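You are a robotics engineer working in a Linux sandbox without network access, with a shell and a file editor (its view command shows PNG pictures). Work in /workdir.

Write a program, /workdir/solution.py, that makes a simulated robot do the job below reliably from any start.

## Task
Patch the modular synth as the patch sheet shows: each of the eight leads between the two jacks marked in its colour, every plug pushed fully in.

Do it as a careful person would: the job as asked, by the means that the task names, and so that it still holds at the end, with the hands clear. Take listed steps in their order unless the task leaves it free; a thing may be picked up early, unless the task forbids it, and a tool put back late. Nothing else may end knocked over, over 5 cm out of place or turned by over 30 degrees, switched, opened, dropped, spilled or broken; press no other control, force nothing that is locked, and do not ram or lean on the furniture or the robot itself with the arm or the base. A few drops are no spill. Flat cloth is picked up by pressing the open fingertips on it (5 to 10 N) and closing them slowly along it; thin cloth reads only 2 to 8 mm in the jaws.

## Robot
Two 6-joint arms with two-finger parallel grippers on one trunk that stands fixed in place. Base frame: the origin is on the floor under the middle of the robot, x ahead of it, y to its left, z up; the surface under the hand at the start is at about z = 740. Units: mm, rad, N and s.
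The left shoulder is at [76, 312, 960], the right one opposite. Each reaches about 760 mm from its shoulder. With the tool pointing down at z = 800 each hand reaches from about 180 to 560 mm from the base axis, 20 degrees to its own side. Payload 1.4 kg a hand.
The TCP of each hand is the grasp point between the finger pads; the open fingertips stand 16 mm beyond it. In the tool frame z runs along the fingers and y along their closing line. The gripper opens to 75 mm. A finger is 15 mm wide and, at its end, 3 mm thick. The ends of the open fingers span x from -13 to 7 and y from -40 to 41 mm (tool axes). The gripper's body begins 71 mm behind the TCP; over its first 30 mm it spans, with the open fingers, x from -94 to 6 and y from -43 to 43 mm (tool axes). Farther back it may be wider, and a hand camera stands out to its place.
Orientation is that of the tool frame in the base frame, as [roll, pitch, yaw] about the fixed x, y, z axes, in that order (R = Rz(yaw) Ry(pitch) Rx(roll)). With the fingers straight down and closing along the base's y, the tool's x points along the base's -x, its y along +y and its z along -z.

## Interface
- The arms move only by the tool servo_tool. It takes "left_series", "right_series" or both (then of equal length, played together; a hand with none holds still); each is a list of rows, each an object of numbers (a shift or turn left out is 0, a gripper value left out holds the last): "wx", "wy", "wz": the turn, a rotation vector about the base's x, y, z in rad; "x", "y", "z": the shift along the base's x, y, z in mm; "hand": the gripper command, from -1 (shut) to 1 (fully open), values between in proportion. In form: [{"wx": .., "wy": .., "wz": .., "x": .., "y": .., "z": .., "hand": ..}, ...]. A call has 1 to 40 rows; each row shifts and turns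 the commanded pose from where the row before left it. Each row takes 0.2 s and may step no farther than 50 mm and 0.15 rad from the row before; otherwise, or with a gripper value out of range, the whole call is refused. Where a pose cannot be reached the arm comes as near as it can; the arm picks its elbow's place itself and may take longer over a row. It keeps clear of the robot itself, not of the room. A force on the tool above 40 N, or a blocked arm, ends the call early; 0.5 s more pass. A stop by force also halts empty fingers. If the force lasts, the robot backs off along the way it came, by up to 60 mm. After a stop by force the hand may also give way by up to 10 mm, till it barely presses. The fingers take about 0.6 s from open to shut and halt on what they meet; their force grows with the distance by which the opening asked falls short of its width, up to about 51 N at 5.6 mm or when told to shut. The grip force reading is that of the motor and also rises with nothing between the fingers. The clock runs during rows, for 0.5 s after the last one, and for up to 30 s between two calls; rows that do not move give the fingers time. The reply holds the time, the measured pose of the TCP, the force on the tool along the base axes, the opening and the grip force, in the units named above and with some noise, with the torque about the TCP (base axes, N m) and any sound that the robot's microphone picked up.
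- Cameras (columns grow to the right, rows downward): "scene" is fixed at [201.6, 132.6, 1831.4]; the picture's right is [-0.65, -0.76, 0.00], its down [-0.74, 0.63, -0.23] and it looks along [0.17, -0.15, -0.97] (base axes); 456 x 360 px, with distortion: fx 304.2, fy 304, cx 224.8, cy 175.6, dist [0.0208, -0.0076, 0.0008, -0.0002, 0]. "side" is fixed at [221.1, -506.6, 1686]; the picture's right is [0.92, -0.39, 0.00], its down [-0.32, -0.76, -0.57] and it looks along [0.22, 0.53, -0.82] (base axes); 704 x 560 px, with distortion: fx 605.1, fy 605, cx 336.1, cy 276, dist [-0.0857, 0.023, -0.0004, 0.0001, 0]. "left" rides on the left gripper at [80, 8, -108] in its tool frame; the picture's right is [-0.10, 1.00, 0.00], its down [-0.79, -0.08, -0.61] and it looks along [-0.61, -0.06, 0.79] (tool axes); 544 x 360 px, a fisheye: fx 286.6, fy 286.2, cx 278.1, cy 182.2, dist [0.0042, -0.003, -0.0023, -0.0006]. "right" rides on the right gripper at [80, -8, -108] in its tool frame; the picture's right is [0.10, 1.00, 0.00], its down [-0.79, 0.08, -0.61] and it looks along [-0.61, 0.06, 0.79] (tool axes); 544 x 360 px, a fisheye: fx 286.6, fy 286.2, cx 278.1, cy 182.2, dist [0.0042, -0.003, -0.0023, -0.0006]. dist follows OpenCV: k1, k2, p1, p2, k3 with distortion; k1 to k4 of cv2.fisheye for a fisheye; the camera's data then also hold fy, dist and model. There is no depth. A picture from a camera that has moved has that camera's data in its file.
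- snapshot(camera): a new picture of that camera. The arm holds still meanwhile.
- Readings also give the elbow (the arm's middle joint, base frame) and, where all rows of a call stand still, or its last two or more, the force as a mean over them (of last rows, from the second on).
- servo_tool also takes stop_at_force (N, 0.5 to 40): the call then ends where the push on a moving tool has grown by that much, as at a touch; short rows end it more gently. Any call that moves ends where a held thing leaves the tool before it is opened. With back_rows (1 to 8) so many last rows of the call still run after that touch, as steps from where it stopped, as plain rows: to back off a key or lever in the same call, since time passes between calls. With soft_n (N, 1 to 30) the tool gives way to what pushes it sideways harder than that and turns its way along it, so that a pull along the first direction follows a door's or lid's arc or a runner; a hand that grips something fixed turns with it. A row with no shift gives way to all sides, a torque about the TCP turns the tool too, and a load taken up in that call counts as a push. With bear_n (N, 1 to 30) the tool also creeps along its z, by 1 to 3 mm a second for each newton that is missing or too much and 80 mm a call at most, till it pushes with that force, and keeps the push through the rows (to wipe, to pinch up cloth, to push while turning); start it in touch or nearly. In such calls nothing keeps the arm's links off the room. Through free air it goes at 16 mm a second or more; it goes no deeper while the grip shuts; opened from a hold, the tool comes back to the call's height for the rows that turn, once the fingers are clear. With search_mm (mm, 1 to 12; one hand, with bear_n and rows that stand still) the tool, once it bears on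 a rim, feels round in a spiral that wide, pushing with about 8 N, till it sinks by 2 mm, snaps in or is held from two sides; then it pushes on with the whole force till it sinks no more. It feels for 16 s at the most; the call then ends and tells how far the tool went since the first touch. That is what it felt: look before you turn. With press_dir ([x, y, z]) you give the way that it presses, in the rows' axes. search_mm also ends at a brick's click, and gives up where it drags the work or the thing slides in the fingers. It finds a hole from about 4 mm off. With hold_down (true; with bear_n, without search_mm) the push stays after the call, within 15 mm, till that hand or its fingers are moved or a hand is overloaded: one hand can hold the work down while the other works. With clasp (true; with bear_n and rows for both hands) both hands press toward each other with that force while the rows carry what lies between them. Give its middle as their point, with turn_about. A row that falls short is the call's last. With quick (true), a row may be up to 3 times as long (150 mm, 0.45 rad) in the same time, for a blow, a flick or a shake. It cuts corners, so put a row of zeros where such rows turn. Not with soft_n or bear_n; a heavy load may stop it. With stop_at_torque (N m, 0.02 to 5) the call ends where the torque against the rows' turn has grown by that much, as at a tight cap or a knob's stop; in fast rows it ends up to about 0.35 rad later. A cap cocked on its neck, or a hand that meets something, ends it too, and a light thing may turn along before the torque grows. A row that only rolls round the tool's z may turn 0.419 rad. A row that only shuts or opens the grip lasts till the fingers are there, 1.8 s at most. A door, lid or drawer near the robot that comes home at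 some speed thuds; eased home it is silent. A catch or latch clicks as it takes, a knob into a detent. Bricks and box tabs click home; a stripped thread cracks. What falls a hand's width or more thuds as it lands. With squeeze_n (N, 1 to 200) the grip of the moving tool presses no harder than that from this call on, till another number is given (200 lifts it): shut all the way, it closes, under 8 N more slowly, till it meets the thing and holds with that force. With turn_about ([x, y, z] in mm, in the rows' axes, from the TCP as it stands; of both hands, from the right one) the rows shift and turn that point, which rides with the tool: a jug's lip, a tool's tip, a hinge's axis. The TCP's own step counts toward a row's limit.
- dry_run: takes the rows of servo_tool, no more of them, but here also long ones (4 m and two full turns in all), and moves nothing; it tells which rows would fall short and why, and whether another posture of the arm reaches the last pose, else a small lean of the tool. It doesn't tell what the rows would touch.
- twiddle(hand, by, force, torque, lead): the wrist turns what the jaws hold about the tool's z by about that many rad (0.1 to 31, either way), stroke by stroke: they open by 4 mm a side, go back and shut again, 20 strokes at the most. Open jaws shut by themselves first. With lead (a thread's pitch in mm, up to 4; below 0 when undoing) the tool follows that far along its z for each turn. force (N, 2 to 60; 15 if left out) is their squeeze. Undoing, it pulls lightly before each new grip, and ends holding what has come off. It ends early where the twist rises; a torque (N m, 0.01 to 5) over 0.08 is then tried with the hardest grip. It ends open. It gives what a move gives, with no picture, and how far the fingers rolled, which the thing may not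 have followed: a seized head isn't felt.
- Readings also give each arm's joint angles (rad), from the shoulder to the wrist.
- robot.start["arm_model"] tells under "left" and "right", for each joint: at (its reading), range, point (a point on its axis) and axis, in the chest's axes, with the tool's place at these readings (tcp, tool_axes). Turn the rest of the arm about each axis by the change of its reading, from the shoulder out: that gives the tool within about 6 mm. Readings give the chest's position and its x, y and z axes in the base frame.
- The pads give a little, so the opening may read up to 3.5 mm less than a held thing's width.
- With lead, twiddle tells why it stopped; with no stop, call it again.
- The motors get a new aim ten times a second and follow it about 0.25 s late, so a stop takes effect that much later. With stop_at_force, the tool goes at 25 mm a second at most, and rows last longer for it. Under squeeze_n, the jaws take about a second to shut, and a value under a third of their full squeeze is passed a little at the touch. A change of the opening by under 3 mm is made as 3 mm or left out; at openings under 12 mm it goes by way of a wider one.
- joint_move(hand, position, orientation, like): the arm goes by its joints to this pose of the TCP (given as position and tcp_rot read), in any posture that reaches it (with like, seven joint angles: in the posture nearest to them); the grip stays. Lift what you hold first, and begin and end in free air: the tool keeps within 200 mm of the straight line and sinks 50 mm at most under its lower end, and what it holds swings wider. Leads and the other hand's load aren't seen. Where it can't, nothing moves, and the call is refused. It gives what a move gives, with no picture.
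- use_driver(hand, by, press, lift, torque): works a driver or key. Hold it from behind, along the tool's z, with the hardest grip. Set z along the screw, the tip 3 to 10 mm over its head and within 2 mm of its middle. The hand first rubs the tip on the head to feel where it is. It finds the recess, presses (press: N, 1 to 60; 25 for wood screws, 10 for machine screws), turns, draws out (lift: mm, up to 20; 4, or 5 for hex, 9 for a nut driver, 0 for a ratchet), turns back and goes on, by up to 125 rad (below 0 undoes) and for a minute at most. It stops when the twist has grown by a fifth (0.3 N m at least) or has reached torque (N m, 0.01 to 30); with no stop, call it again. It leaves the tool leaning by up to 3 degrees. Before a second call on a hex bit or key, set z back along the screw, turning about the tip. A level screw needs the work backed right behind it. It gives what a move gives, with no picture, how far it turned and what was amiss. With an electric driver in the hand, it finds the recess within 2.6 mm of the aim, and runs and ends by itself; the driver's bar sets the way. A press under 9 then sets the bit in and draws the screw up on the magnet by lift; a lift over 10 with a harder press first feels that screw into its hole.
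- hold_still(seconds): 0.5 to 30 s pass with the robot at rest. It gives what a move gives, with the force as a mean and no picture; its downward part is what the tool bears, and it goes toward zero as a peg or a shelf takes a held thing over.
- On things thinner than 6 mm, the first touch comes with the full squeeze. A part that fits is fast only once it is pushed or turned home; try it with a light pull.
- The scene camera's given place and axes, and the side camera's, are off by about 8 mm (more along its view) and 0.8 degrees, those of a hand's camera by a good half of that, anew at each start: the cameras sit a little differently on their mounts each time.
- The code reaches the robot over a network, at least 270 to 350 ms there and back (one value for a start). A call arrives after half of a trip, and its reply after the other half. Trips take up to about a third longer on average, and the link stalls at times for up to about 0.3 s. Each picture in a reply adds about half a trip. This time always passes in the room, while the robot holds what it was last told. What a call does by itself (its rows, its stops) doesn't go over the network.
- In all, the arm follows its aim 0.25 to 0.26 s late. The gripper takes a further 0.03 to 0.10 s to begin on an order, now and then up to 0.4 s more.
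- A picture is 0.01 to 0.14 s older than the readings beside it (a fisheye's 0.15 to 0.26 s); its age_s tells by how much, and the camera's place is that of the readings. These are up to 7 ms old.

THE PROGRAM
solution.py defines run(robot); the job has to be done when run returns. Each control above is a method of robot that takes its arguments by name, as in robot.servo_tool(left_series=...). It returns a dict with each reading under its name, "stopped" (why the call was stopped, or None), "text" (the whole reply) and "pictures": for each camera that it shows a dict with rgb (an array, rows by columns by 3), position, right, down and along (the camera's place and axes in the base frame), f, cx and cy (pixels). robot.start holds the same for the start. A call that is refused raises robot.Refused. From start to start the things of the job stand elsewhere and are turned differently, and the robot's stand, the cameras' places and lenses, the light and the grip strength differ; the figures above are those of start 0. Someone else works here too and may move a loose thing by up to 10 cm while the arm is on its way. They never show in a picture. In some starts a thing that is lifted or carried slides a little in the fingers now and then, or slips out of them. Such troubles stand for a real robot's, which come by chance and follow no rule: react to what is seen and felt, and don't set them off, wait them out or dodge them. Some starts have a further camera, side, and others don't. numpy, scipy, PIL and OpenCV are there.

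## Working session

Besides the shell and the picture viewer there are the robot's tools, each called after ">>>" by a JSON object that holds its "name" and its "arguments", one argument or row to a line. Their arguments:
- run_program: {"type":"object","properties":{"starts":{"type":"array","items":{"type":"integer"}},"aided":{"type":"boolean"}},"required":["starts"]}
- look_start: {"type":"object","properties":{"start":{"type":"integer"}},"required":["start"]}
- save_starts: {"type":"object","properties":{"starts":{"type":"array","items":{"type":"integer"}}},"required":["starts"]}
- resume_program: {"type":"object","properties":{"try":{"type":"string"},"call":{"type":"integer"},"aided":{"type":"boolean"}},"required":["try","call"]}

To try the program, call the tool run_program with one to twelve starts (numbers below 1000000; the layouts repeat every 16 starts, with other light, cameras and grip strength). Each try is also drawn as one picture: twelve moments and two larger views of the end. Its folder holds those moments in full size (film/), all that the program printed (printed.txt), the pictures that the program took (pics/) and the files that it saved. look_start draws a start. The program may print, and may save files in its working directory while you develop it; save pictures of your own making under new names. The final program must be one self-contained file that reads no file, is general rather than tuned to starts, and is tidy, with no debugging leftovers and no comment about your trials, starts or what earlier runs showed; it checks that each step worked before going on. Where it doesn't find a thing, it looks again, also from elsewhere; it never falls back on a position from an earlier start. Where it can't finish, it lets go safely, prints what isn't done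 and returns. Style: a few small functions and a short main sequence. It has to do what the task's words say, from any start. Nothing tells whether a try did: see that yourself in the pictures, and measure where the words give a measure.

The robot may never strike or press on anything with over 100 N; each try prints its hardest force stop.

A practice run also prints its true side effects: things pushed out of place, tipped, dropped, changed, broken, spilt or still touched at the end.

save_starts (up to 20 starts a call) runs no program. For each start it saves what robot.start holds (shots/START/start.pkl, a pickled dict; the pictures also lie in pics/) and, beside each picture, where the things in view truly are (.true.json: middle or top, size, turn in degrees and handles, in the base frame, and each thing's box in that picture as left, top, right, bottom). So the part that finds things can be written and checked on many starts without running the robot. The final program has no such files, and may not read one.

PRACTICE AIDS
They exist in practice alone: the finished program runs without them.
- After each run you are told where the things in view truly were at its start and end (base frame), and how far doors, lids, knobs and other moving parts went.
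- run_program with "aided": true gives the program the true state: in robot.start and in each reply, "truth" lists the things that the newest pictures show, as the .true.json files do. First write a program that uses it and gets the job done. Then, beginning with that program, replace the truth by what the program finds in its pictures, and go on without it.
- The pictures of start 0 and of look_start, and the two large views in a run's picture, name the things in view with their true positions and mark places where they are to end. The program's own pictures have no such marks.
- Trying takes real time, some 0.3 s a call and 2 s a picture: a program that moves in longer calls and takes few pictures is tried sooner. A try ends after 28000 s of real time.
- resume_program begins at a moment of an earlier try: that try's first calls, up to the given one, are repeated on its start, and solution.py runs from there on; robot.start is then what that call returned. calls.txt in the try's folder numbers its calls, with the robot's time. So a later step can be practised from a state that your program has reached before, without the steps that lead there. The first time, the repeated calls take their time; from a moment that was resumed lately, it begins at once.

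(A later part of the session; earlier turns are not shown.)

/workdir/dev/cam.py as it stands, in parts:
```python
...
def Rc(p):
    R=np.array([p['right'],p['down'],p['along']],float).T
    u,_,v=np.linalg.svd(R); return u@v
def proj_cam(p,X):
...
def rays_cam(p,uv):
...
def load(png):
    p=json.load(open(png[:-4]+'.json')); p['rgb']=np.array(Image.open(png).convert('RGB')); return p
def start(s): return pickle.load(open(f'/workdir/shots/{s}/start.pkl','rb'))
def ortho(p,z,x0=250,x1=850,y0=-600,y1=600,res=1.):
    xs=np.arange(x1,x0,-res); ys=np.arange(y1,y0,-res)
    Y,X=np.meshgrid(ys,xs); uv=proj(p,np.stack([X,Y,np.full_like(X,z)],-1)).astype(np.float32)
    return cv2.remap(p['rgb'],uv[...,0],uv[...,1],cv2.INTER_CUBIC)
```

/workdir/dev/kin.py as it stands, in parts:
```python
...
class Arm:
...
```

View /workdir/v/b.png

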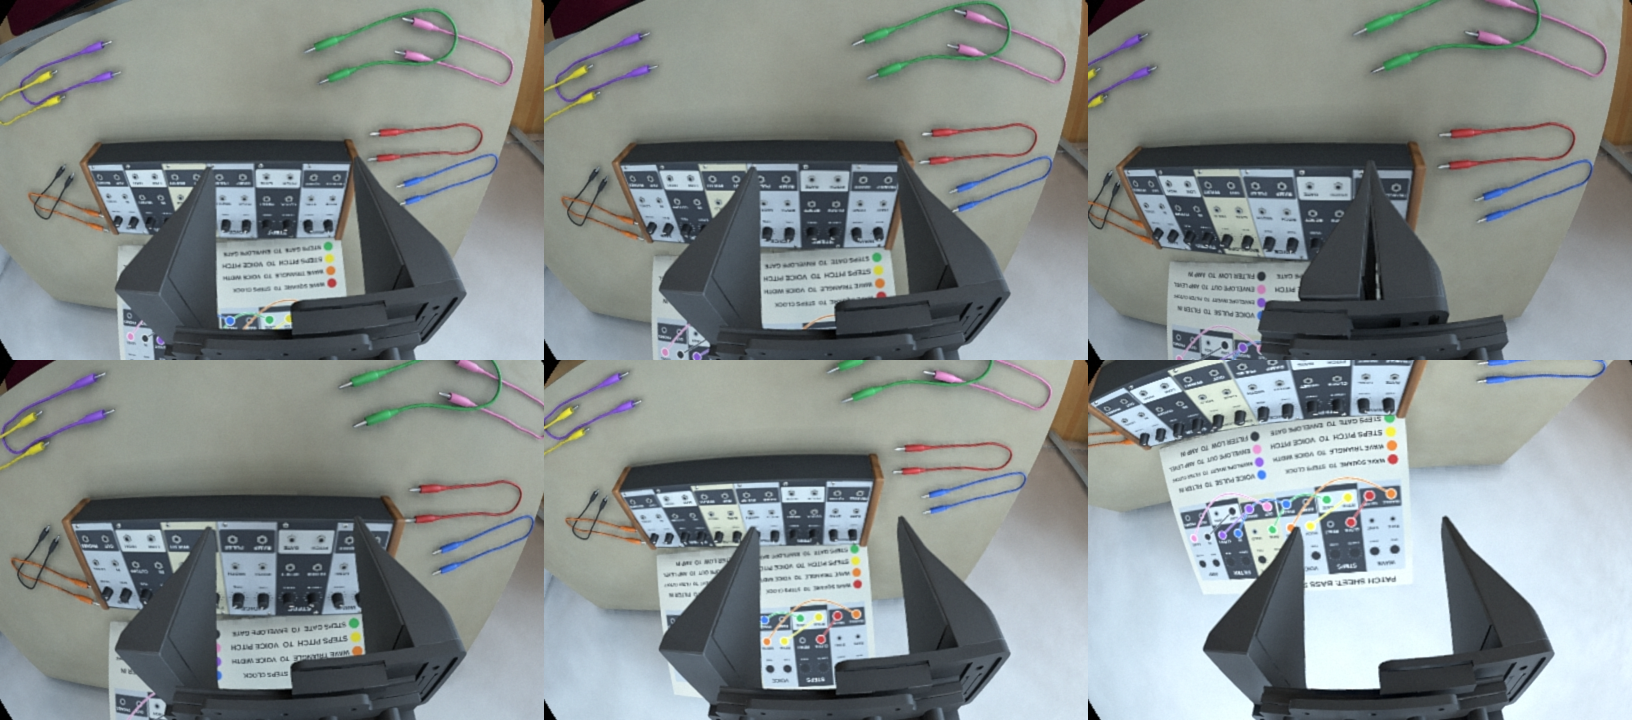

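```bash
cd /workdir/dev; cat > base.py <<'EOF'
import numpy as np, cv2, pickle, time, sys
from scipy.spatial.transform import Rotation as Rot
np.set_printoptions(precision=2,suppress=True,linewidth=200)
SIDE={'left':1.,'right':-1.}
QLO=np.array([-2.583,-1.535,0.035,-1.535,0.035,-2.059]); QHI=np.array([3.019,2.059,3.054,1.535,3.106,2.059])
def unit(v):
    v=np.asarray(v,float); return v/np.maximum(np.linalg.norm(v,axis=-1,keepdims=True),1e-12)
def turn(w): return Rot.from_rotvec(w).as_matrix()
def logm(R): return Rot.from_matrix(R).as_rotvec()
def about(axis,a):
    a=np.asarray(a,float); c,s=np.cos(a),np.sin(a); R=np.zeros(a.shape+(3,3)); i,j=(axis+1)%3,(axis+2)%3
    R[...,axis,axis]=1; R[...,i,i]=R[...,j,j]=c; R[...,j,i]=s; R[...,i,j]=-s; return R
DOWN=np.diag([-1.,1,-1])
def tilted(az,tilt,roll=0.):
    """azimuth of the lean, lean (positive: camera underneath)"""
    return about(2,np.radians(az))@about(0,np.radians(roll))@about(1,-np.radians(tilt))@DOWN
def fk(h,q):
    s=SIDE[h]; q=np.asarray(q,float); R1=about(2,-s*q[...,0]); R2=R1@about(1,q[...,1]); R3=R2@about(1,q[...,2]-np.pi/2); R4=R3@about(1,q[...,3]-np.pi/2)
    R=R4@about(0,s*(q[...,4]-np.pi/2))@about(2,s*q[...,5])@DOWN
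    sh=np.array([60,300*s,960.1])+R1@[20,0,0]; el=sh+R2@[0,0,264]; w4=el+R3@[245,0,60]; w=w4+R4@[0,0,-74]
    return w+R@[44,0,166.3],R,np.stack([sh,el,w4,w],-2)
def ik(h,p,R):
    s=SIDE[h]; w=p-R@[44,0,166.3]-[60,300*s,960.1]; az=np.arctan2(w[...,1],w[...,0])
    M=about(2,-az)@R@DOWN
    b=-np.arcsin(np.clip(M[...,1,2],-1,1)); a=np.arctan2(M[...,0,2],M[...,2,2]); c=np.arctan2(M[...,1,0],M[...,1,1])
    r=np.hypot(w[...,0],w[...,1])-20+74*np.sin(a); z=w[...,2]+74*np.cos(a); d=np.hypot(r,z); L=np.hypot(245,60)
    k=(d*d+264**2-L*L)/(2*d*264)
    q2=np.arctan2(r,z)-np.arccos(np.clip(k,-1,1))
    t=np.arctan2(60,245)-np.arctan2(z-264*np.cos(q2),r-264*np.sin(q2))
    q=np.stack([-s*az,q2,t-q2+np.pi/2,a-t+np.pi/2,s*b+np.pi/2,s*c],-1)
    return q,np.minimum(np.minimum(q-QLO,QHI-q).min(-1),(264+L-d)/100)
class Rig:
    def __init__(s,robot):
        s.robot=robot; s.r=robot.start; s.log=[]; s.n=0
    def pose(s,h): return np.array(s.r[h+'_position']),Rot.from_euler('xyz',s.r[h+'_tcp_rot']).as_matrix()
    def q(s,h): return ik(h,*s.pose(h))[0]
    def call(s,name='servo_tool',**kw):
        t=time.time(); s.r=getattr(s.robot,name)(**kw); s.n+=1; s.log.append((s.n,name,kw,s.r))
        if s.r['stopped']: print('  stopped:',s.r['stopped'])
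        return s.r
    def rows(s,h,poses,hand=None):
        out=[]; p0,R0=s.pose(h)
        for p,R in poses:
            row=dict(zip(('x','y','z','wx','wy','wz'),map(float,np.r_[p-p0,logm(R@R0.T)]))); p0,R0=p,R
            if hand is not None: row['hand']=hand/37.5-1
            out.append(row)
        return out
    def line(s,h,p,R=None,step=30,hand=None,still=0,**kw):
        p0,R0=s.pose(h); R=R0 if R is None else R; p=np.array(p,float); w=logm(R@R0.T)
        n=int(max(1,np.ceil(np.linalg.norm(p-p0)/step),np.ceil(np.linalg.norm(w)/.12)))
        rows=s.rows(h,[(p0+(p-p0)*t,turn(w*t)@R0) for t in np.arange(1,n+1)/n]+[(p,R)]*still,hand)
        for i in range(0,len(rows),40): s.call(**{h+'_series':rows[i:i+40]},**kw)
        return s.r
    def swing(s,h,p,R,hand=None):
        p=np.array(p,float); q1,m=ik(h,p,R)
        if m<0.02: print('UNREACHABLE',h,p,q1,m); return False
        q0=s.q(h); n=2
        while True:
            P,RR,_=fk(h,q0+(q1-q0)*np.linspace(0,1,n)[:,None])
            if np.linalg.norm(np.diff(P,axis=0),axis=1).max()<35 and np.linalg.norm(logm(RR[1:]@RR[:-1].transpose(0,2,1)),axis=1).max()<.13: break
            n+=1
        rows=s.rows(h,list(zip(P[1:],RR[1:])),hand)
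        for i in range(0,len(rows),40): s.call(**{h+'_series':rows[i:i+40]})
        e=s.pose(h)[0]-p
        if np.linalg.norm(e)>5: print('  off',h,e)
        return True
    def snap(s,c,tag=''):
        r=s.robot.snapshot(camera=c); s.n+=1; s.log.append((s.n,'snap',dict(c=c,tag=tag,state={k:v for k,v in s.r.items() if k not in('text','truth','pictures')}),r)); 
        if tag: print('snap',s.n,c,tag)
        s.truth=r.get('truth')
        return r['pictures'][c]
    def save(s): pickle.dump(s.log,open('log.pkl','wb'))
EOF
python3 -c "
from base import *
L=pickle.load(open('../runs/004_start0/log.pkl','rb'))
for e in L[:14]:
    if e[0]=='go':
      for h in ('left','right'):
        r=e[-1]; q=np.array(r[h+'_joint angles'])[[0,1,3,4,5,6]]; p,R,_=fk(h,q)
        print(p-r[h+'_position'],ik(h,p,R)[0]-q,ik(h,p,R)[1])
q=np.array([.3,.4,1.2,.3,1.1,.7])
import kin,cam
for h in SIDE: 
    a=kin.Arm(cam.start(0),h); print(a.fk(q)[0]-fk(h,q)[0],np.abs(a.fk(q)[1]-fk(h,q)[1]).max(),ik(h,*fk(h,q)[:2]))
"
cat > e2.py <<'EOF'
def run(robot):
    g=Rig(robot)
    for h,s in SIDE.items():
        g.swing(h,[400,200*s,900],tilted(-20*s,10)); g.snap(h)
        for p,az,t in [([520,150,850],-90,-35),([500,80,830],-70,-30),([510,20,830],-80,-35),([560,150,835],-20,15),([560,90,835],-20,20),([570,30,835],-25,25),([570,-20,835],-30,30),([520,30,830],-30,40),([510,50,825],0,48),([540,100,900],-20,15),([590,60,930],0,35),([590,0,930],-10,35)]:
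            if g.swing(h,np.array(p)*[1,s,1],tilted(az*s,t)): g.snap(h,str((p,az,t)))
        g.swing(h,[350,350*s,950],tilted(0,0))
    g.swing('left',[400,60,930],tilted(0,0),hand=0)
    for p,az,t in [([380,-60,900],90,45),([430,-40,890],90,50),([400,-50,930],90,45)]:
        if g.swing('right',p,tilted(az,t)): g.snap('right','gripper')
    g.swing('left',[400,80,930],tilted(-90,0),hand=75); g.snap('right','gripper'); g.snap('side')
    g.swing('left',[400,80,930],tilted(-90,0),hand=10); g.line('left',g.pose('left')[0],still=4); g.snap('right','gripper')
    g.save()
EOF
cat base.py e2.py > ../solution.py
```

```text
[-0.05  0.43 -0.1 ] [ 0.  0. -0. -0.  0.  0.] 0.12300000000000044
[-0.32 -0.05 -0.09] [ 0.  0. -0.  0.  0.  0.] 0.22899999999999943
[ 0.14 -0.44  0.45] [ 0. -0.  0. -0.  0.  0.] 0.010000000000001341
[-0.22 -0.05 -0.09] [ 0.  0. -0.  0.  0.  0.] 0.22899999999999943
[ 0.23 -0.4  -0.12] [-0. -0.  0. -0.  0. -0.] 0.12500000000000067
[-0.17  0.16 -0.09] [ 0.  0. -0.  0.  0.  0.] 0.22899999999999943
[ 0.3   0.33 -0.02] [-0.  0. -0.  0.  0. -0.] 0.01299999999999879
[-0.22 -0.05 -0.09] [ 0.  0. -0.  0.  0.  0.] 0.22899999999999943
[0.14 0.   0.17] [-0.  0. -0.  0.  0.  0.] -0.004000000000000892
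[-0.25 -0.03  0.38] [ 0.  0. -0. -0.  0.  0.] 0.2290000000000001
[-0.24 -0.24 -0.22] [ 0.  0.  0. -0.  0.  0.] 0.4900000000000002
[-0.25 -0.03  0.38] [ 0.  0. -0. -0.  0.  0.] 0.2290000000000001
[-0.07 -0.02 -0.11] 0.00019417447473024652 (array([0.3, 0.4, 1.2, 0.3, 1.1, 0.7]), np.float64(0.5828516672900997))
[ 0.05 -0.04  0.03] 0.00010888866425273758 (array([0.3, 0.4, 1.2, 0.3, 1.1, 0.7]), np.float64(0.5828516672900997))
```

>>> {"name": "run_program", "arguments": {
  "starts": [0]
}}

```text
start 0: the program ran to its end; ended at 68 s after 51 calls; force stops 0; side effects: none; picture: runs/005_start0/film.png
truly, at the start (base frame, mm): red synth lead middle [517.0, 327.0, 742.0]; red patch plug middle [497.0, 227.0, 745.0], turned -174.0 degrees; red patch plug middle [537.0, 226.0, 745.0], turned -9.0 degrees; orange synth lead middle [568.0, -351.0, 743.0]; orange patch plug middle [593.0, -254.0, 745.0], turned 154.0 degrees; orange patch plug middle [628.0, -268.0, 745.0], turned 154.0 degrees; yellow synth lead middle [360.0, -310.0, 743.0]; yellow patch plug middle [340.0, -208.0, 745.0], turned -125.0 degrees; yellow patch plug middle [378.0, -211.0, 745.0], turned -178.0 degrees; green synth lead middle [374.0, 250.0, 744.0]; green patch plug middle [379.0, 148.0, 745.0], turned -155.0 degrees; green patch plug middle [417.0, 160.0, 745.0], turned 19.0 degrees; blue synth lead middle [582.0, 378.0, 742.0]; blue patch plug middle [587.0, 276.0, 745.0], turned 2.0 degrees; blue patch plug middle [626.0, 286.0, 745.0], turned -5.0 degrees; purple synth lead middle [349.0, -211.0, 742.0]
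truly, at the end (base frame, mm): red synth lead middle [517.0, 327.0, 742.0]; red patch plug middle [497.0, 227.0, 745.0], turned -174.0 degrees; red patch plug middle [537.0, 226.0, 745.0], turned -9.0 degrees; orange synth lead middle [568.0, -351.0, 743.0]; orange patch plug middle [593.0, -254.0, 745.0], turned 154.0 degrees; orange patch plug middle [628.0, -268.0, 745.0], turned 154.0 degrees; yellow synth lead middle [360.0, -310.0, 743.0]; yellow patch plug middle [340.0, -208.0, 745.0], turned -125.0 degrees; yellow patch plug middle [378.0, -211.0, 745.0], turned -178.0 degrees; green synth lead middle [374.0, 250.0, 744.0]; green patch plug middle [379.0, 148.0, 745.0], turned -155.0 degrees; green patch plug middle [417.0, 160.0, 745.0], turned 19.0 degrees; blue synth lead middle [582.0, 378.0, 742.0]; blue patch plug middle [587.0, 276.0, 745.0], turned 2.0 degrees; blue patch plug middle [626.0, 286.0, 745.0], turned -5.0 degrees; purple synth lead middle [349.0, -211.0, 742.0]
UNREACHABLE left [520. 150. 850.] [ 0.55  1.44  0.24  1.81  2.08 -0.93] -0.3294921447534193
UNREACHABLE left [500.  80. 830.] [ 0.61  1.47  0.24  1.87  1.86 -0.55] -0.8415412077004919
UNREACHABLE left [510.  20. 830.] [ 0.71  1.5   0.24  1.9   1.94 -0.59] -1.2618665393870152
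snap 4 left ([560, 150, 835], -20, 15)
snap 6 left ([560, 90, 835], -20, 20)
snap 8 left ([570, 30, 835], -25, 25)
snap 10 left ([570, -20, 835], -30, 30)
snap 12 left ([520, 30, 830], -30, 40)
snap 14 left ([510, 50, 825], 0, 48)
snap 16 left ([540, 100, 900], -20, 15)
snap 18 left ([590, 60, 930], 0, 35)
UNREACHABLE left [590.   0. 930.] [0.55 1.2  0.24 1.13 1.78 0.31] -0.1337821418601061
UNREACHABLE right [ 520. -150.  850.] [ 0.55  1.44  0.24  1.81  2.08 -0.93] -0.3294921447534193
UNREACHABLE right [500. -80. 830.] [ 0.61  1.47  0.24  1.87  1.86 -0.55] -0.8415412077004919
UNREACHABLE right [510. -20. 830.] [ 0.71  1.5   0.24  1.9   1.94 -0.59] -1.2618665393870152
snap 23 right ([560, 150, 835], -20, 15)
snap 25 right ([560, 90, 835], -20, 20)
snap 27 right ([570, 30, 835], -25, 25)
snap 29 right ([570, -20, 835], -30, 30)
snap 31 right ([520, 30, 830], -30, 40)
snap 33 right ([510, 50, 825], 0, 48)
snap 35 right ([540, 100, 900], -20, 15)
snap 37 right ([590, 60, 930], 0, 35)
UNREACHABLE right [590.  -0. 930.] [0.55 1.2  0.24 1.13 1.78 0.31] -0.1337821418601061
snap 41 right gripper
snap 43 right gripper
snap 45 right gripper
snap 47 right gripper
snap 51 right gripper
```

```bash
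cd /workdir/dev; cat > mont.py <<'EOF'
import sys,glob,os
from PIL import Image, ImageDraw
def mont(files,cols=3,scale=1,crop=None,out='/workdir/v/b.png'):
    ims=[]
    for f in files:
        im=Image.open(f).convert('RGB') if isinstance(f,str) else Image.fromarray(f)
        if crop: im=im.crop(crop)
        im=im.resize((int(im.width*scale),int(im.height*scale)),Image.LANCZOS)
        if isinstance(f,str): ImageDraw.Draw(im).text((3,3),os.path.basename(f)[:-4],fill=(255,0,0))
        ims.append(im)
    w=max(i.width for i in ims); h=max(i.height for i in ims); cols=min(cols,len(ims))
    W=Image.new('RGB',(w*cols,h*((len(ims)+cols-1)//cols)))
    for i,im in enumerate(ims): W.paste(im,((i%cols)*w,(i//cols)*h))
    W.save(out)
def rundir(r): return sorted(glob.glob(f'/workdir/runs/{int(r):03d}_*'))[-1]
if __name__=='__main__':
    d=rundir(sys.argv[1]); fs=[]
    for n in sys.argv[2].split(','): fs+=sorted(glob.glob(f'{d}/pics/{int(n):03d}_*.png'))
    mont(fs,int(sys.argv[3]) if len(sys.argv)>3 else 3,float(sys.argv[4]) if len(sys.argv)>4 else 1,tuple(map(int,sys.argv[5].split(','))) if len(sys.argv)>5 else None)
EOF
ls ../runs/005_start0/pics/*.png | xargs -n1 basename | tr '\n' ' '; python3 mont.py 5 4,10,14,18,29,33,41,47,51
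```

```text
000_left.png 000_right.png 000_scene.png 000_side.png 002_left.png 005_left.png 007_left.png 009_left.png 012_left.png 014_left.png 016_left.png 019_left.png 021_left.png 025_right.png 028_right.png 030_right.png 032_right.png 035_right.png 037_right.png 039_right.png 042_right.png 044_right.png 050_right.png 052_right.png 054_right.png 057_right.png 058_side.png 061_right.png 
```

View /workdir/v/b.png

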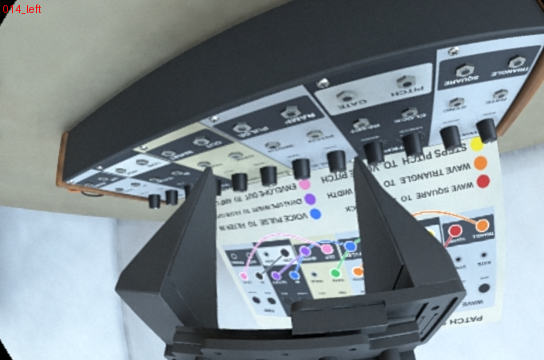

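```bash
cd /workdir/dev; cat >> mont.py <<'EOF'
EOF
python3 - <<'EOF'
s=open('mont.py').read()
s=s[:s.index("if __name__")]+'''import pickle
def snaps(r):
    L=pickle.load(open(rundir(r)+'/log.pkl','rb'))
    out={}
    for n,name,kw,rep in L:
        if name=='snap': out[n]=dict(rep['pictures'][kw['c']],cam=kw['c'],tag=kw['tag'],state=kw['state'],truth=rep.get('truth'))
    return out
if __name__=='__main__':
    import cv2
    S=snaps(sys.argv[1]); ns=[int(n) for n in sys.argv[2].split(',')] if sys.argv[2]!='all' else list(S)
    crop=tuple(map(int,sys.argv[5].split(','))) if len(sys.argv)>5 else None
    fs=[cv2.putText(S[n]['rgb'].copy(),str(n),((crop[0] if crop else 0)+3,(crop[1] if crop else 0)+12),0,.4,(255,0,0)) for n in ns]
    mont(fs,int(sys.argv[3]) if len(sys.argv)>3 else 3,float(sys.argv[4]) if len(sys.argv)>4 else 1,crop)
'''
open('mont.py','w').write(s)
EOF
python3 mont.py 5 4,10,14,18,29,41,43,47,51
```

```text
(no output)
```

View /workdir/v/b.png

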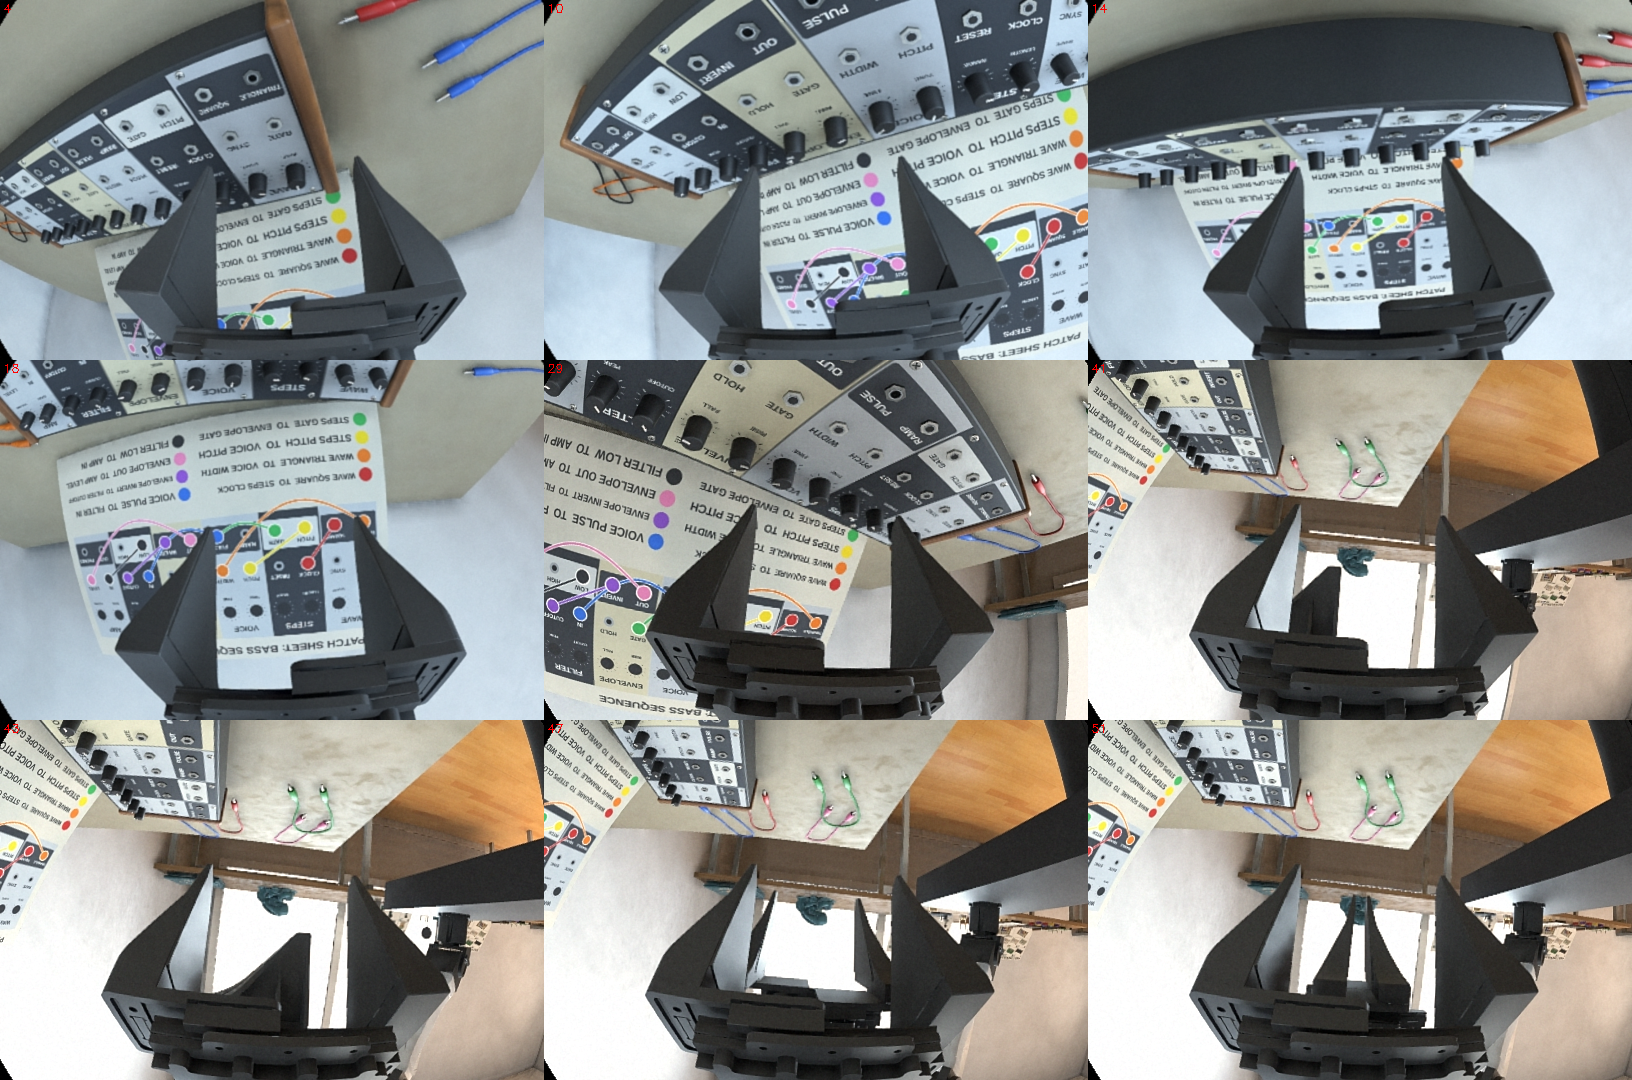

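```bash
cd /workdir/dev; python3 -c "
from mont import *; from cam import *
S=snaps(5)
ims=[]
for p in (start(0)['pictures']['side'],S[16],S[8]):
    im=ortho(p,788,x0=430,x1=660,y0=-200,y1=220,res=.3)
    for x in range(440,660,20): cv2.putText(im,str(x),(0,int((660-x)/.3)+4),0,.4,(255,0,0))
    for y in range(-180,220,20): cv2.putText(im,'|'+str(y),(int((220-y)/.3)-2,760),0,.4,(255,0,0))
    ims.append(im)
mont(ims[:2],1)
"
```

```text
(no output)
```

View /workdir/v/b.png

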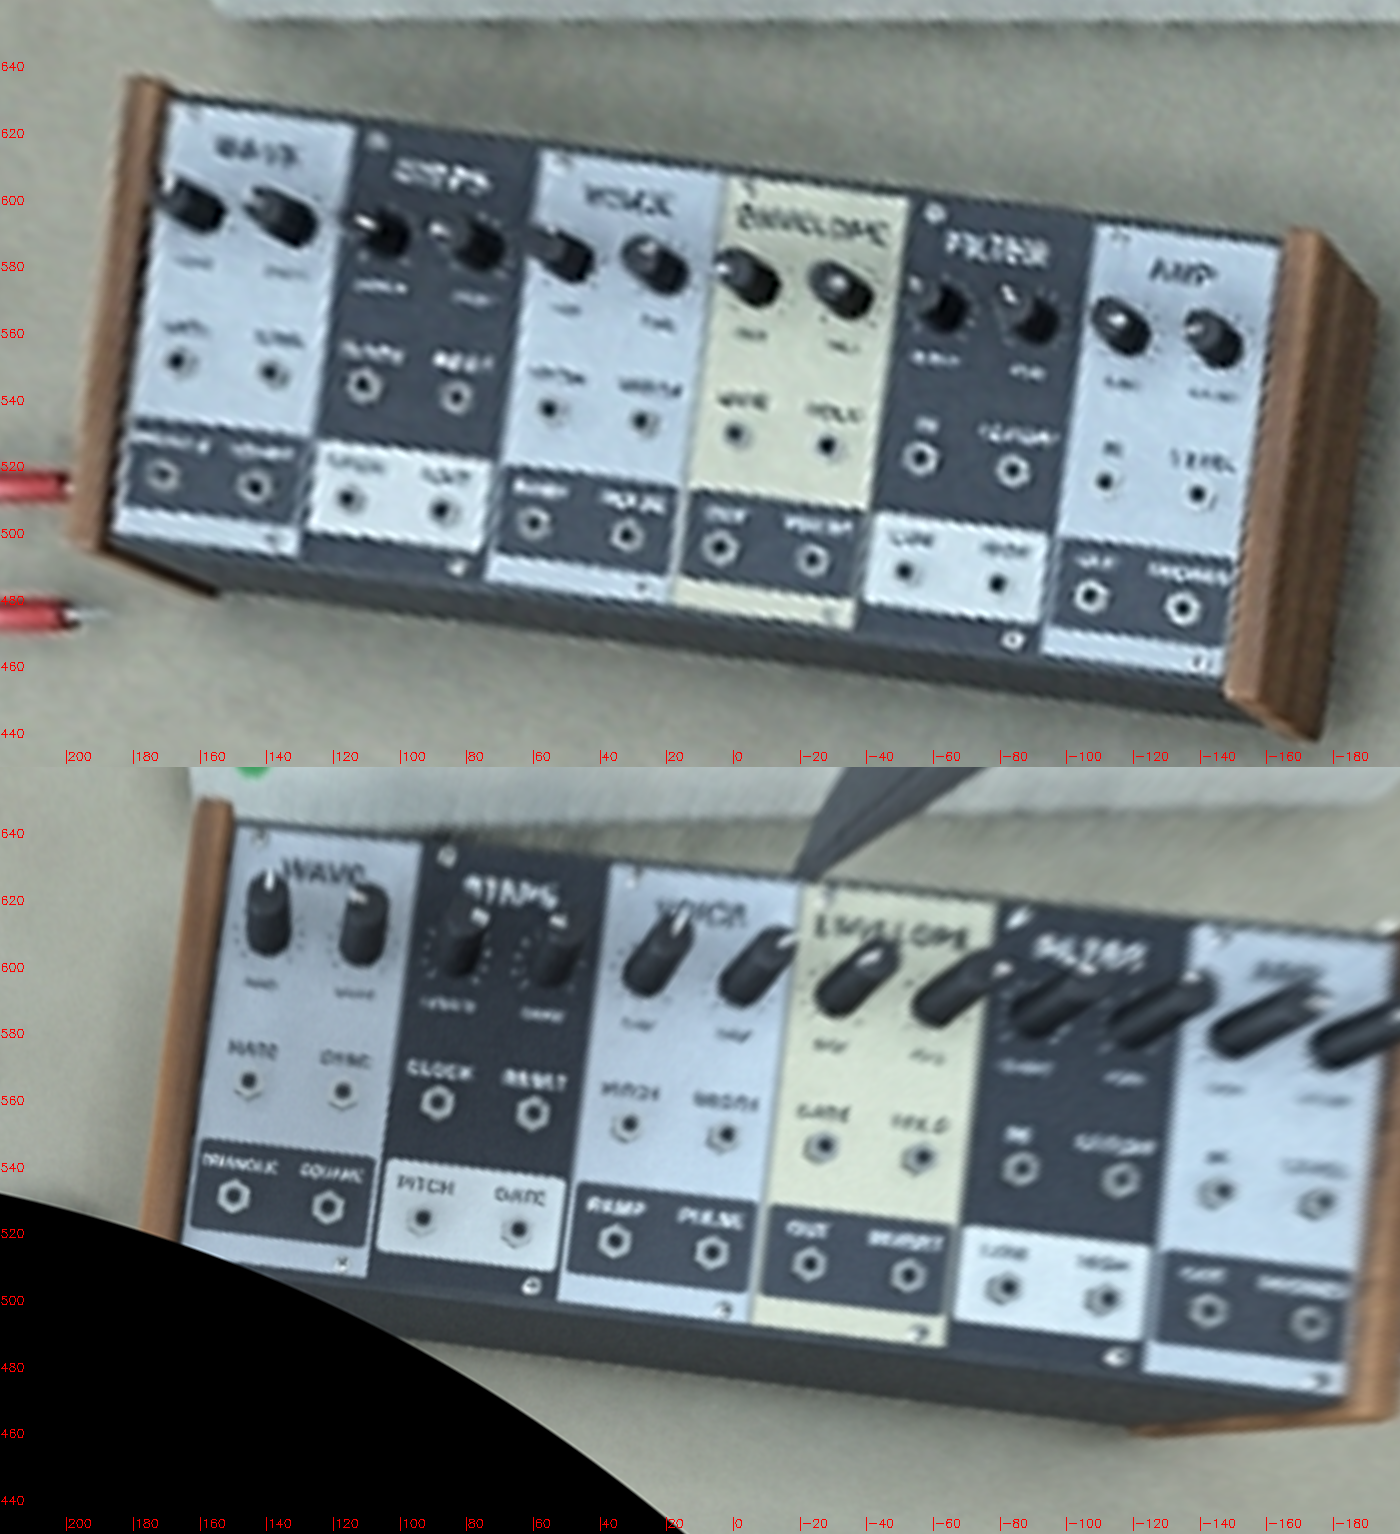

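```bash
cd /workdir/dev; cat > trk.py <<'EOF'
from base import *
from cam import proj_cam, rays_cam, Rc
DARK=(1,4)
def panel_edges(front=-64.25,b0=-54.5,b1=-28.5,back=64.25,W=56.):
    """points, direction toward the lighter side"""
    E=[]
    for m in range(6):
        y=(2.5-m)*W; s=-1 if m in DARK else 1
        for v in np.arange(-21,22,6.):
            E+=[(b1,y+v,0,s,0),(b0,y+v,0,-s,0)]
            if s>0: E+=[(front,y+v,0,1,0)]
        if s>0 and m!=3 or m==3:
            pass
    for k,s in ((0,-1),(1,1),(2,-1),(4,1),(5,-1),(6,1)):
        for x in np.arange(-23,62,5.): E.append((x,(3-k)*W,0,0,s))
    E=np.array(E); return E[:,:3],np.c_[E[:,3:],np.zeros(len(E))]
def sample(im,uv):
    uv=np.asarray(uv,np.float32); sh=uv.shape[:-1]; q=uv.reshape(-1,sh[-1],2) if len(sh)>1 else uv[None]
    o=cv2.remap(im,q[...,0],q[...,1],cv2.INTER_LINEAR,borderValue=0); return o.reshape(sh+im.shape[2:])
def fit(p,R,t,edges,reach=(30,6,3,2),prior=None):
    """R,t: camera axes and place in the panel frame"""
    X,N=edges; T=np.cross(N,[0,0,1.]); g=cv2.GaussianBlur(np.log(p['rgb'].astype(np.float32).mean(2)+20),(0,0),.7)
    gx,gy=cv2.Sobel(g,-1,1,0)/8,cv2.Sobel(g,-1,0,1)/8; G=np.dstack([gx,gy])
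    R0,t0=R,t
    def geo(R,t):
        u=proj_cam(p,(X-t)@R); d=proj_cam(p,(X+T-t)@R)-u; n=unit(np.c_[d[:,1],-d[:,0]]); m=proj_cam(p,(X+N-t)@R)-u
        return u,n*np.sign((n*m).sum(1))[:,None]
    for it,r in enumerate(reach):
        u,n=geo(R,t)
        if r>10:
            o=np.mgrid[-r:r+1:2,-r:r+1:2].reshape(2,-1).T
            Gs=cv2.GaussianBlur(G,(0,0),1.5)
            sc=np.clip((sample(Gs,u[:,None]+o)*n[:,None]).sum(2),-.06,.06).sum(0); s=o[sc.argmax()]
            a,b=rays_cam(p,u+s),rays_cam(p,u); ok=(np.abs(u-[272,180])<[272,180]).all(1)
            R=R@Rot.align_vectors(b[ok],a[ok])[0].as_matrix(); continue
        k=np.arange(-r-1,r+1.1,.5); v=(sample(G,u[:,None]+k[:,None]*n[:,None])*n[:,None]).sum(2)
        i=v[:,1:-1].argmax(1)+1; j=np.arange(len(i)); a,b,c=v[j,i-1],v[j,i],v[j,i+1]
        off=k[i]+.25*(a-c)/np.minimum(a-2*b+c,-1e-6); ok=(b>.04)&(b>=a)&(b>=c); goal=u+n*off[:,None]
        for _ in range(4):
            Y=(X-t)@R; u=proj_cam(p,Y); e=((goal-u)*n).sum(1)
            D=np.stack([((proj_cam(p,Y+.01*d)-u)*n).sum(1)*100 for d in np.eye(3)],1)
            Jm=np.c_[np.cross(D,Y),-D@R.T]; w=ok/(1+(e/(r/4))**2)**2/.5**2
            P=np.diag([1/.1**2]*3+[1/20.**2]*3); x0=np.r_[logm(R.T@R0),t0-t]
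            H=Jm.T@(Jm*w[:,None])+P; dx=np.linalg.solve(H,Jm.T@(w*e)+P@x0); R=R@turn(dx[:3]); t=t+dx[3:]
    good=ok&(np.abs(e)<.8)
    return R,t,good,e,H
def rect(p,R,t,res=.25,z=0):
    Y,X=np.meshgrid(np.arange(190,-190,-res),np.arange(80,-80,-res)); P=np.stack([X,Y,np.full_like(X,z)],-1)
    uv=proj_cam(p,(P-t)@R).astype(np.float32)
    return cv2.remap(p['rgb'],uv[...,0],uv[...,1],cv2.INTER_CUBIC),uv
EOF
cat > t1.py <<'EOF'
from trk import *; from mont import *; import cam
S=snaps(5); E=panel_edges()
Rs=about(2,np.radians(-7.5)); ts=np.array([543.,14,788])
d=cam.start(0)['pictures']; ims=[]
for n,p in [('side',d['side']),('scene',d['scene'])]+[(n,S[n]) for n in S if n<38]:
    R0=Rs.T@Rc(p); t0=Rs.T@(p['position']-ts)
    R,t,good,e,H=fit(p,R0,t0,E,(40,8,8,5,3,2,2))
    h=p.get('cam'); ex=''
    if h:
        Rt=Rot.from_euler('xyz',p['state'][h+'_tcp_rot']).as_matrix(); pt=np.array(p['state'][h+'_position'])
        dR=R@R0.T; tcp=Rs@(t+dR@Rs.T@(pt-p['position']))+ts
        ex=f'tcp err {tcp-pt} rot in tool {np.degrees(Rt.T@Rs@logm(dR))}'
    print(n,h,good.sum(),e[good].std().round(2),t-t0,np.degrees(logm(R@R0.T)),ex)
    im=p['rgb'].copy(); u=proj_cam(p,(E[0]-t)@R)
    for q,o in zip(u,good): cv2.circle(im,tuple(np.round(q).astype(int)),1,(0,255,0) if o else (255,0,0),-1)
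    ims.append(im); p['fit']=(R,t)
mont([ims[i] for i in (2,3,6,7,8,9,14,15,16)])
pickle.dump(S,open('S5.pkl','wb'))
EOF
python3 t1.py
```

```text
side None 221 0.29 [ 7.07 -4.28 -9.33] [0.62 0.32 0.08] 
scene None 229 0.27 [ 8.19 10.84 18.5 ] [0.73 0.99 0.62] 
2 left 162 0.28 [-14.41  19.24   6.41] [ 1.31  0.99 -0.53] tcp err [-13.47  22.49   4.17] rot in tool [-0.96  1.26  0.7 ]
4 left 90 0.32 [-11.48  -7.38  -6.04] [ 1.99  0.84 -0.  ] tcp err [-13.19  -2.77  -8.49] rot in tool [-1.7   1.24  0.48]
6 left 131 0.3 [-12.41  11.77 -10.32] [ 0.56 -0.31 -0.81] tcp err [-10.92  12.51 -10.05] rot in tool [-0.3  -0.18  0.97]
8 left 72 0.27 [3.68 1.87 9.66] [ 1.85 10.78  0.02] tcp err [ -9.69   5.62 -11.21] rot in tool [ 1.29 10.84 -0.66]
10 left 72 0.19 [ 3.14 14.03 -6.63] [ 1.29 -0.56 -0.07] tcp err [ 5.55 14.51 -6.71] rot in tool [-1.18 -0.04  0.76]
12 left 40 0.46 [  6.04   4.   -15.76] [-0.45  0.54 -7.23] tcp err [ -3.74 -10.18 -16.33] rot in tool [5.07 0.32 5.2 ]
14 left 104 0.24 [  1.73  14.95 -10.26] [ 1.07 -0.98  0.19] tcp err [ 3.94 15.25 -7.79] rot in tool [-0.78 -1.1   0.57]
16 left 174 0.25 [-17.17  16.11  -2.64] [ 1.47 -0.62 -0.05] tcp err [-13.8   20.1   -2.26] rot in tool [-1.49 -0.31  0.48]
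18 left 41 0.15 [ 0.28 13.08 -5.84] [ 1.11 -0.6  -0.02] tcp err [ 2.54 13.67 -4.36] rot in tool [-0.84 -0.72  0.59]
21 right 119 0.28 [-13.67   5.4    2.77] [ 1.41 -1.17  0.05] tcp err [-10.75   9.2    5.76] rot in tool [-0.7  -1.69  0.07]
23 right 160 0.23 [-17.82  10.89   1.33] [ 0.38 -2.17 -0.45] tcp err [-12.81  12.49   5.16] rot in tool [ 0.74 -2.1   0.26]
25 right 156 0.31 [-17.93  11.76   0.22] [ 0.53 -2.02 -0.54] tcp err [-13.22  13.35   4.18] rot in tool [ 0.63 -2.04  0.34]
27 right 126 0.21 [-18.35  12.24  -1.01] [ 0.77 -1.95 -0.37] tcp err [-14.04  14.39   3.2 ] rot in tool [ 0.51 -2.06  0.17]
29 right 73 0.35 [-11.6    9.95   1.92] [ 0.48 -0.71  1.14] tcp err [-10.85  13.78   3.74] rot in tool [-0.53 -0.86 -1.02]
31 right 100 0.29 [-9.77  7.02 -4.19] [-0.28 -0.44 -0.66] tcp err [-7.74  6.77 -3.84] rot in tool [ 0.8  -0.17  0.2 ]
33 right 89 0.33 [-6.89  1.59  1.32] [ 1.02 -0.88  3.33] tcp err [-7.1  10.41  3.85] rot in tool [-3.07 -1.04 -1.56]
35 right 150 0.2 [-13.07  14.57  12.14] [ 2.19 -4.94 -0.75] tcp err [-3.25 16.98 22.26] rot in tool [ 0.42 -5.4   0.66]
37 right 43 0.14 [-17.37  13.95  -3.57] [ 1.68 -1.58 -0.19] tcp err [-14.11  16.7    0.63] rot in tool [-1.05 -1.81  0.99]
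```

View /workdir/v/b.png

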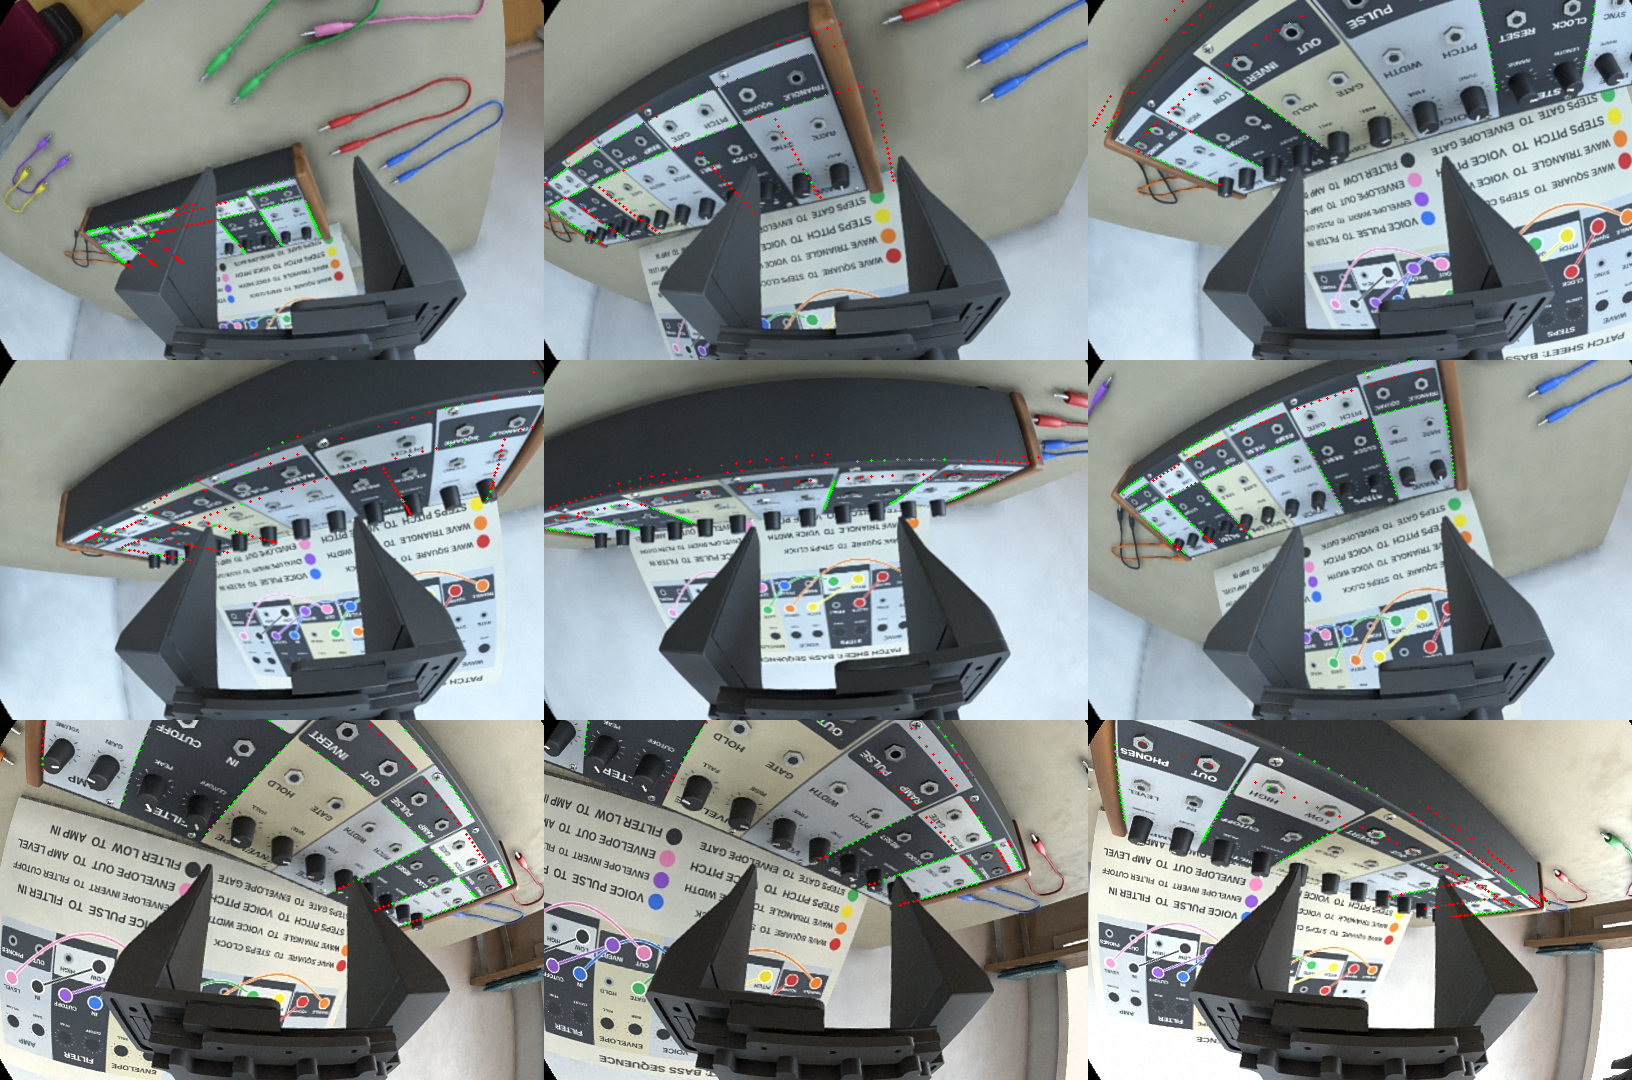

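```bash
cd /workdir/dev; cat >> trk.py <<'EOF'
def panel_patches():
    x,y=[a.ravel() for a in np.meshgrid(np.r_[-60,-51,-43,-35,-31,-25,-17,-5,5,15,52,60],np.arange(-164.5,168,7.))]
    s=np.where(np.isin((168-y)//56,DARK),-1.,1.); s[(x>-54.5)&(x<-28.5)]*=-1
    X=np.c_[x,y,0*x]; v=np.arange(-160,161,14.); F=np.array([(-66,a,z) for a in v for z in(-4,-14)])
    return np.r_[X,F],np.r_[s,-np.ones(len(F))]
def search(p,R,t,shift=10.,lean=.04,n=300,rounds=7):
    X,s=panel_patches(); g=np.log(cv2.GaussianBlur(p['rgb'].astype(np.float32).mean(2),(0,0),1.2)+20)
    rng=np.random.default_rng(0); sd=np.r_[[lean]*3,[shift]*3]; mu=np.zeros(6); C=np.diag(sd**2)
    c=t+R[:,2]*130
    for it in range(rounds):
        x=rng.multivariate_normal(mu,C,n*(3 if it==0 else 1)); D=turn(x[:,:3]); Rs=D@R; ts=c+D@(t-c)+x[:,3:]
        v=sample(g,proj_cam(p,(X-ts[:,None])@Rs)); w=v>2.9
        k=np.maximum(w.sum(1,keepdims=True),1); a=(v-(v*w).sum(1,keepdims=True)/k)*w; b=(s-(s*w).sum(1,keepdims=True)/k)*w
        ncc=(a*b).sum(1)/np.sqrt((a*a).sum(1)*(b*b).sum(1)+1e-6)*np.minimum(k[:,0]/100,1)
        sc=ncc-.005*((x/sd)**2).sum(1); top=np.argsort(-sc)[:n//10]
        mu=x[top].mean(0); C=np.cov(x[top].T)*1.1+np.diag(sd**2)*1e-3
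    b=top[0]
    return Rs[b],ts[b],ncc[b]
EOF
sed -i 's/ts=np.array(\[543.,14,788\])/ts=np.array([555.,2,788])/; s/    R,t,good,e,H=fit(p,R0,t0,E,(40,8,8,5,3,2,2))/    tt=time.time(); R,t,ncc=search(p,R0,t0); R,t,good,e,H=fit(p,R,t,E,(6,4,3,2,2)); print(round(ncc,2),round(time.time()-tt,2),end=" ")/' t1.py; python3 t1.py
```

```text
0.95 0.12 side None 223 0.3 [ 16.65 -13.06  -7.14] [0.46 0.11 0.03] 
0.88 0.09 scene None 229 0.27 [10.99  4.76 14.1 ] [0.52 0.39 0.57] 
0.61 0.1 2 left 162 0.28 [-0.98  8.94  6.33] [ 1.31  0.98 -0.53] tcp err [-1.48 10.51  4.12] rot in tool [-0.96  1.24  0.7 ]
0.85 0.1 4 left 154 0.25 [-4.1   5.98 -3.28] [ 1.48 -0.5  -0.3 ] tcp err [-2.51  7.98 -3.13] rot in tool [-1.42 -0.18  0.7 ]
0.82 0.1 6 left 172 0.28 [-4.07  4.78 -4.54] [ 1.35 -0.57 -0.25] tcp err [-2.64  6.46 -4.21] rot in tool [-1.27 -0.26  0.72]
0.85 0.1 8 left 154 0.23 [-3.88  4.08 -5.91] [ 1.3  -0.64 -0.11] tcp err [-2.53  5.69 -5.63] rot in tool [-1.25 -0.22  0.71]
0.83 0.1 10 left 111 0.21 [-3.83  3.62 -6.81] [ 1.27 -0.63  0.  ] tcp err [-2.58  5.2  -6.74] rot in tool [-1.23 -0.11  0.71]
0.73 0.1 12 left 183 0.28 [-4.34  5.52 -7.78] [ 1.35 -0.63  0.28] tcp err [-2.78  7.29 -7.81] rot in tool [-1.33 -0.06  0.73]
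0.75 0.1 14 left 191 0.32 [-2.95  4.3  -9.41] [ 1.1  -0.73  0.28] tcp err [-2.13  5.52 -7.5 ] rot in tool [-0.88 -0.86  0.55]
0.9 0.1 16 left 174 0.25 [-3.78  5.77 -2.69] [ 1.47 -0.64 -0.05] tcp err [-1.84  8.1  -2.27] rot in tool [-1.5  -0.33  0.48]
0.8 0.1 18 left 67 0.15 [-12.07   2.27  -6.34] [ 1.08 -0.78  0.23] tcp err [-10.94   5.07  -4.45] rot in tool [-0.94 -0.91  0.36]
0.32 0.1 21 right 120 0.3 [-1.39 -4.02  3.02] [ 1.22 -1.34 -0.09] tcp err [ 0.53 -2.28  6.08] rot in tool [-0.43 -1.76  0.16]
0.71 0.1 23 right 160 0.23 [-4.38  0.56  1.32] [ 0.38 -2.17 -0.45] tcp err [-0.82  0.49  5.17] rot in tool [ 0.75 -2.11  0.26]
0.69 0.1 25 right 155 0.3 [-4.49  1.43  0.21] [ 0.53 -2.03 -0.55] tcp err [-1.23  1.35  4.18] rot in tool [ 0.64 -2.04  0.34]
0.71 0.1 27 right 125 0.2 [-4.91  1.92 -1.03] [ 0.77 -1.96 -0.38] tcp err [-2.05  2.4   3.21] rot in tool [ 0.51 -2.07  0.17]
0.78 0.1 29 right 83 0.33 [-0.84  4.58 -6.34] [ 1.79 -1.13  0.18] tcp err [ 0.78  6.46 -1.98] rot in tool [-0.73 -1.99  0.21]
0.59 0.1 31 right 155 0.28 [-11.45  -3.44  -3.42] [-0.31 -0.17 -0.57] tcp err [-11.02  -3.2   -3.58] rot in tool [0.64 0.06 0.22]
0.73 0.1 33 right 187 0.27 [-7.21  3.04 -0.84] [ 1.04 -1.52 -0.51] tcp err [-6.37  2.93  3.1 ] rot in tool [-0.16 -1.65  0.96]
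0.88 0.1 35 right 150 0.2 [ 0.33  4.26 12.16] [ 2.18 -4.96 -0.75] tcp err [ 8.71  4.99 22.29] rot in tool [ 0.43 -5.41  0.65]
0.89 0.1 37 right 43 0.14 [-5.66  4.17 -4.58] [ 1.75 -1.86 -0.46] tcp err [-3.54  4.9   0.26] rot in tool [-0.92 -2.1   1.22]
```

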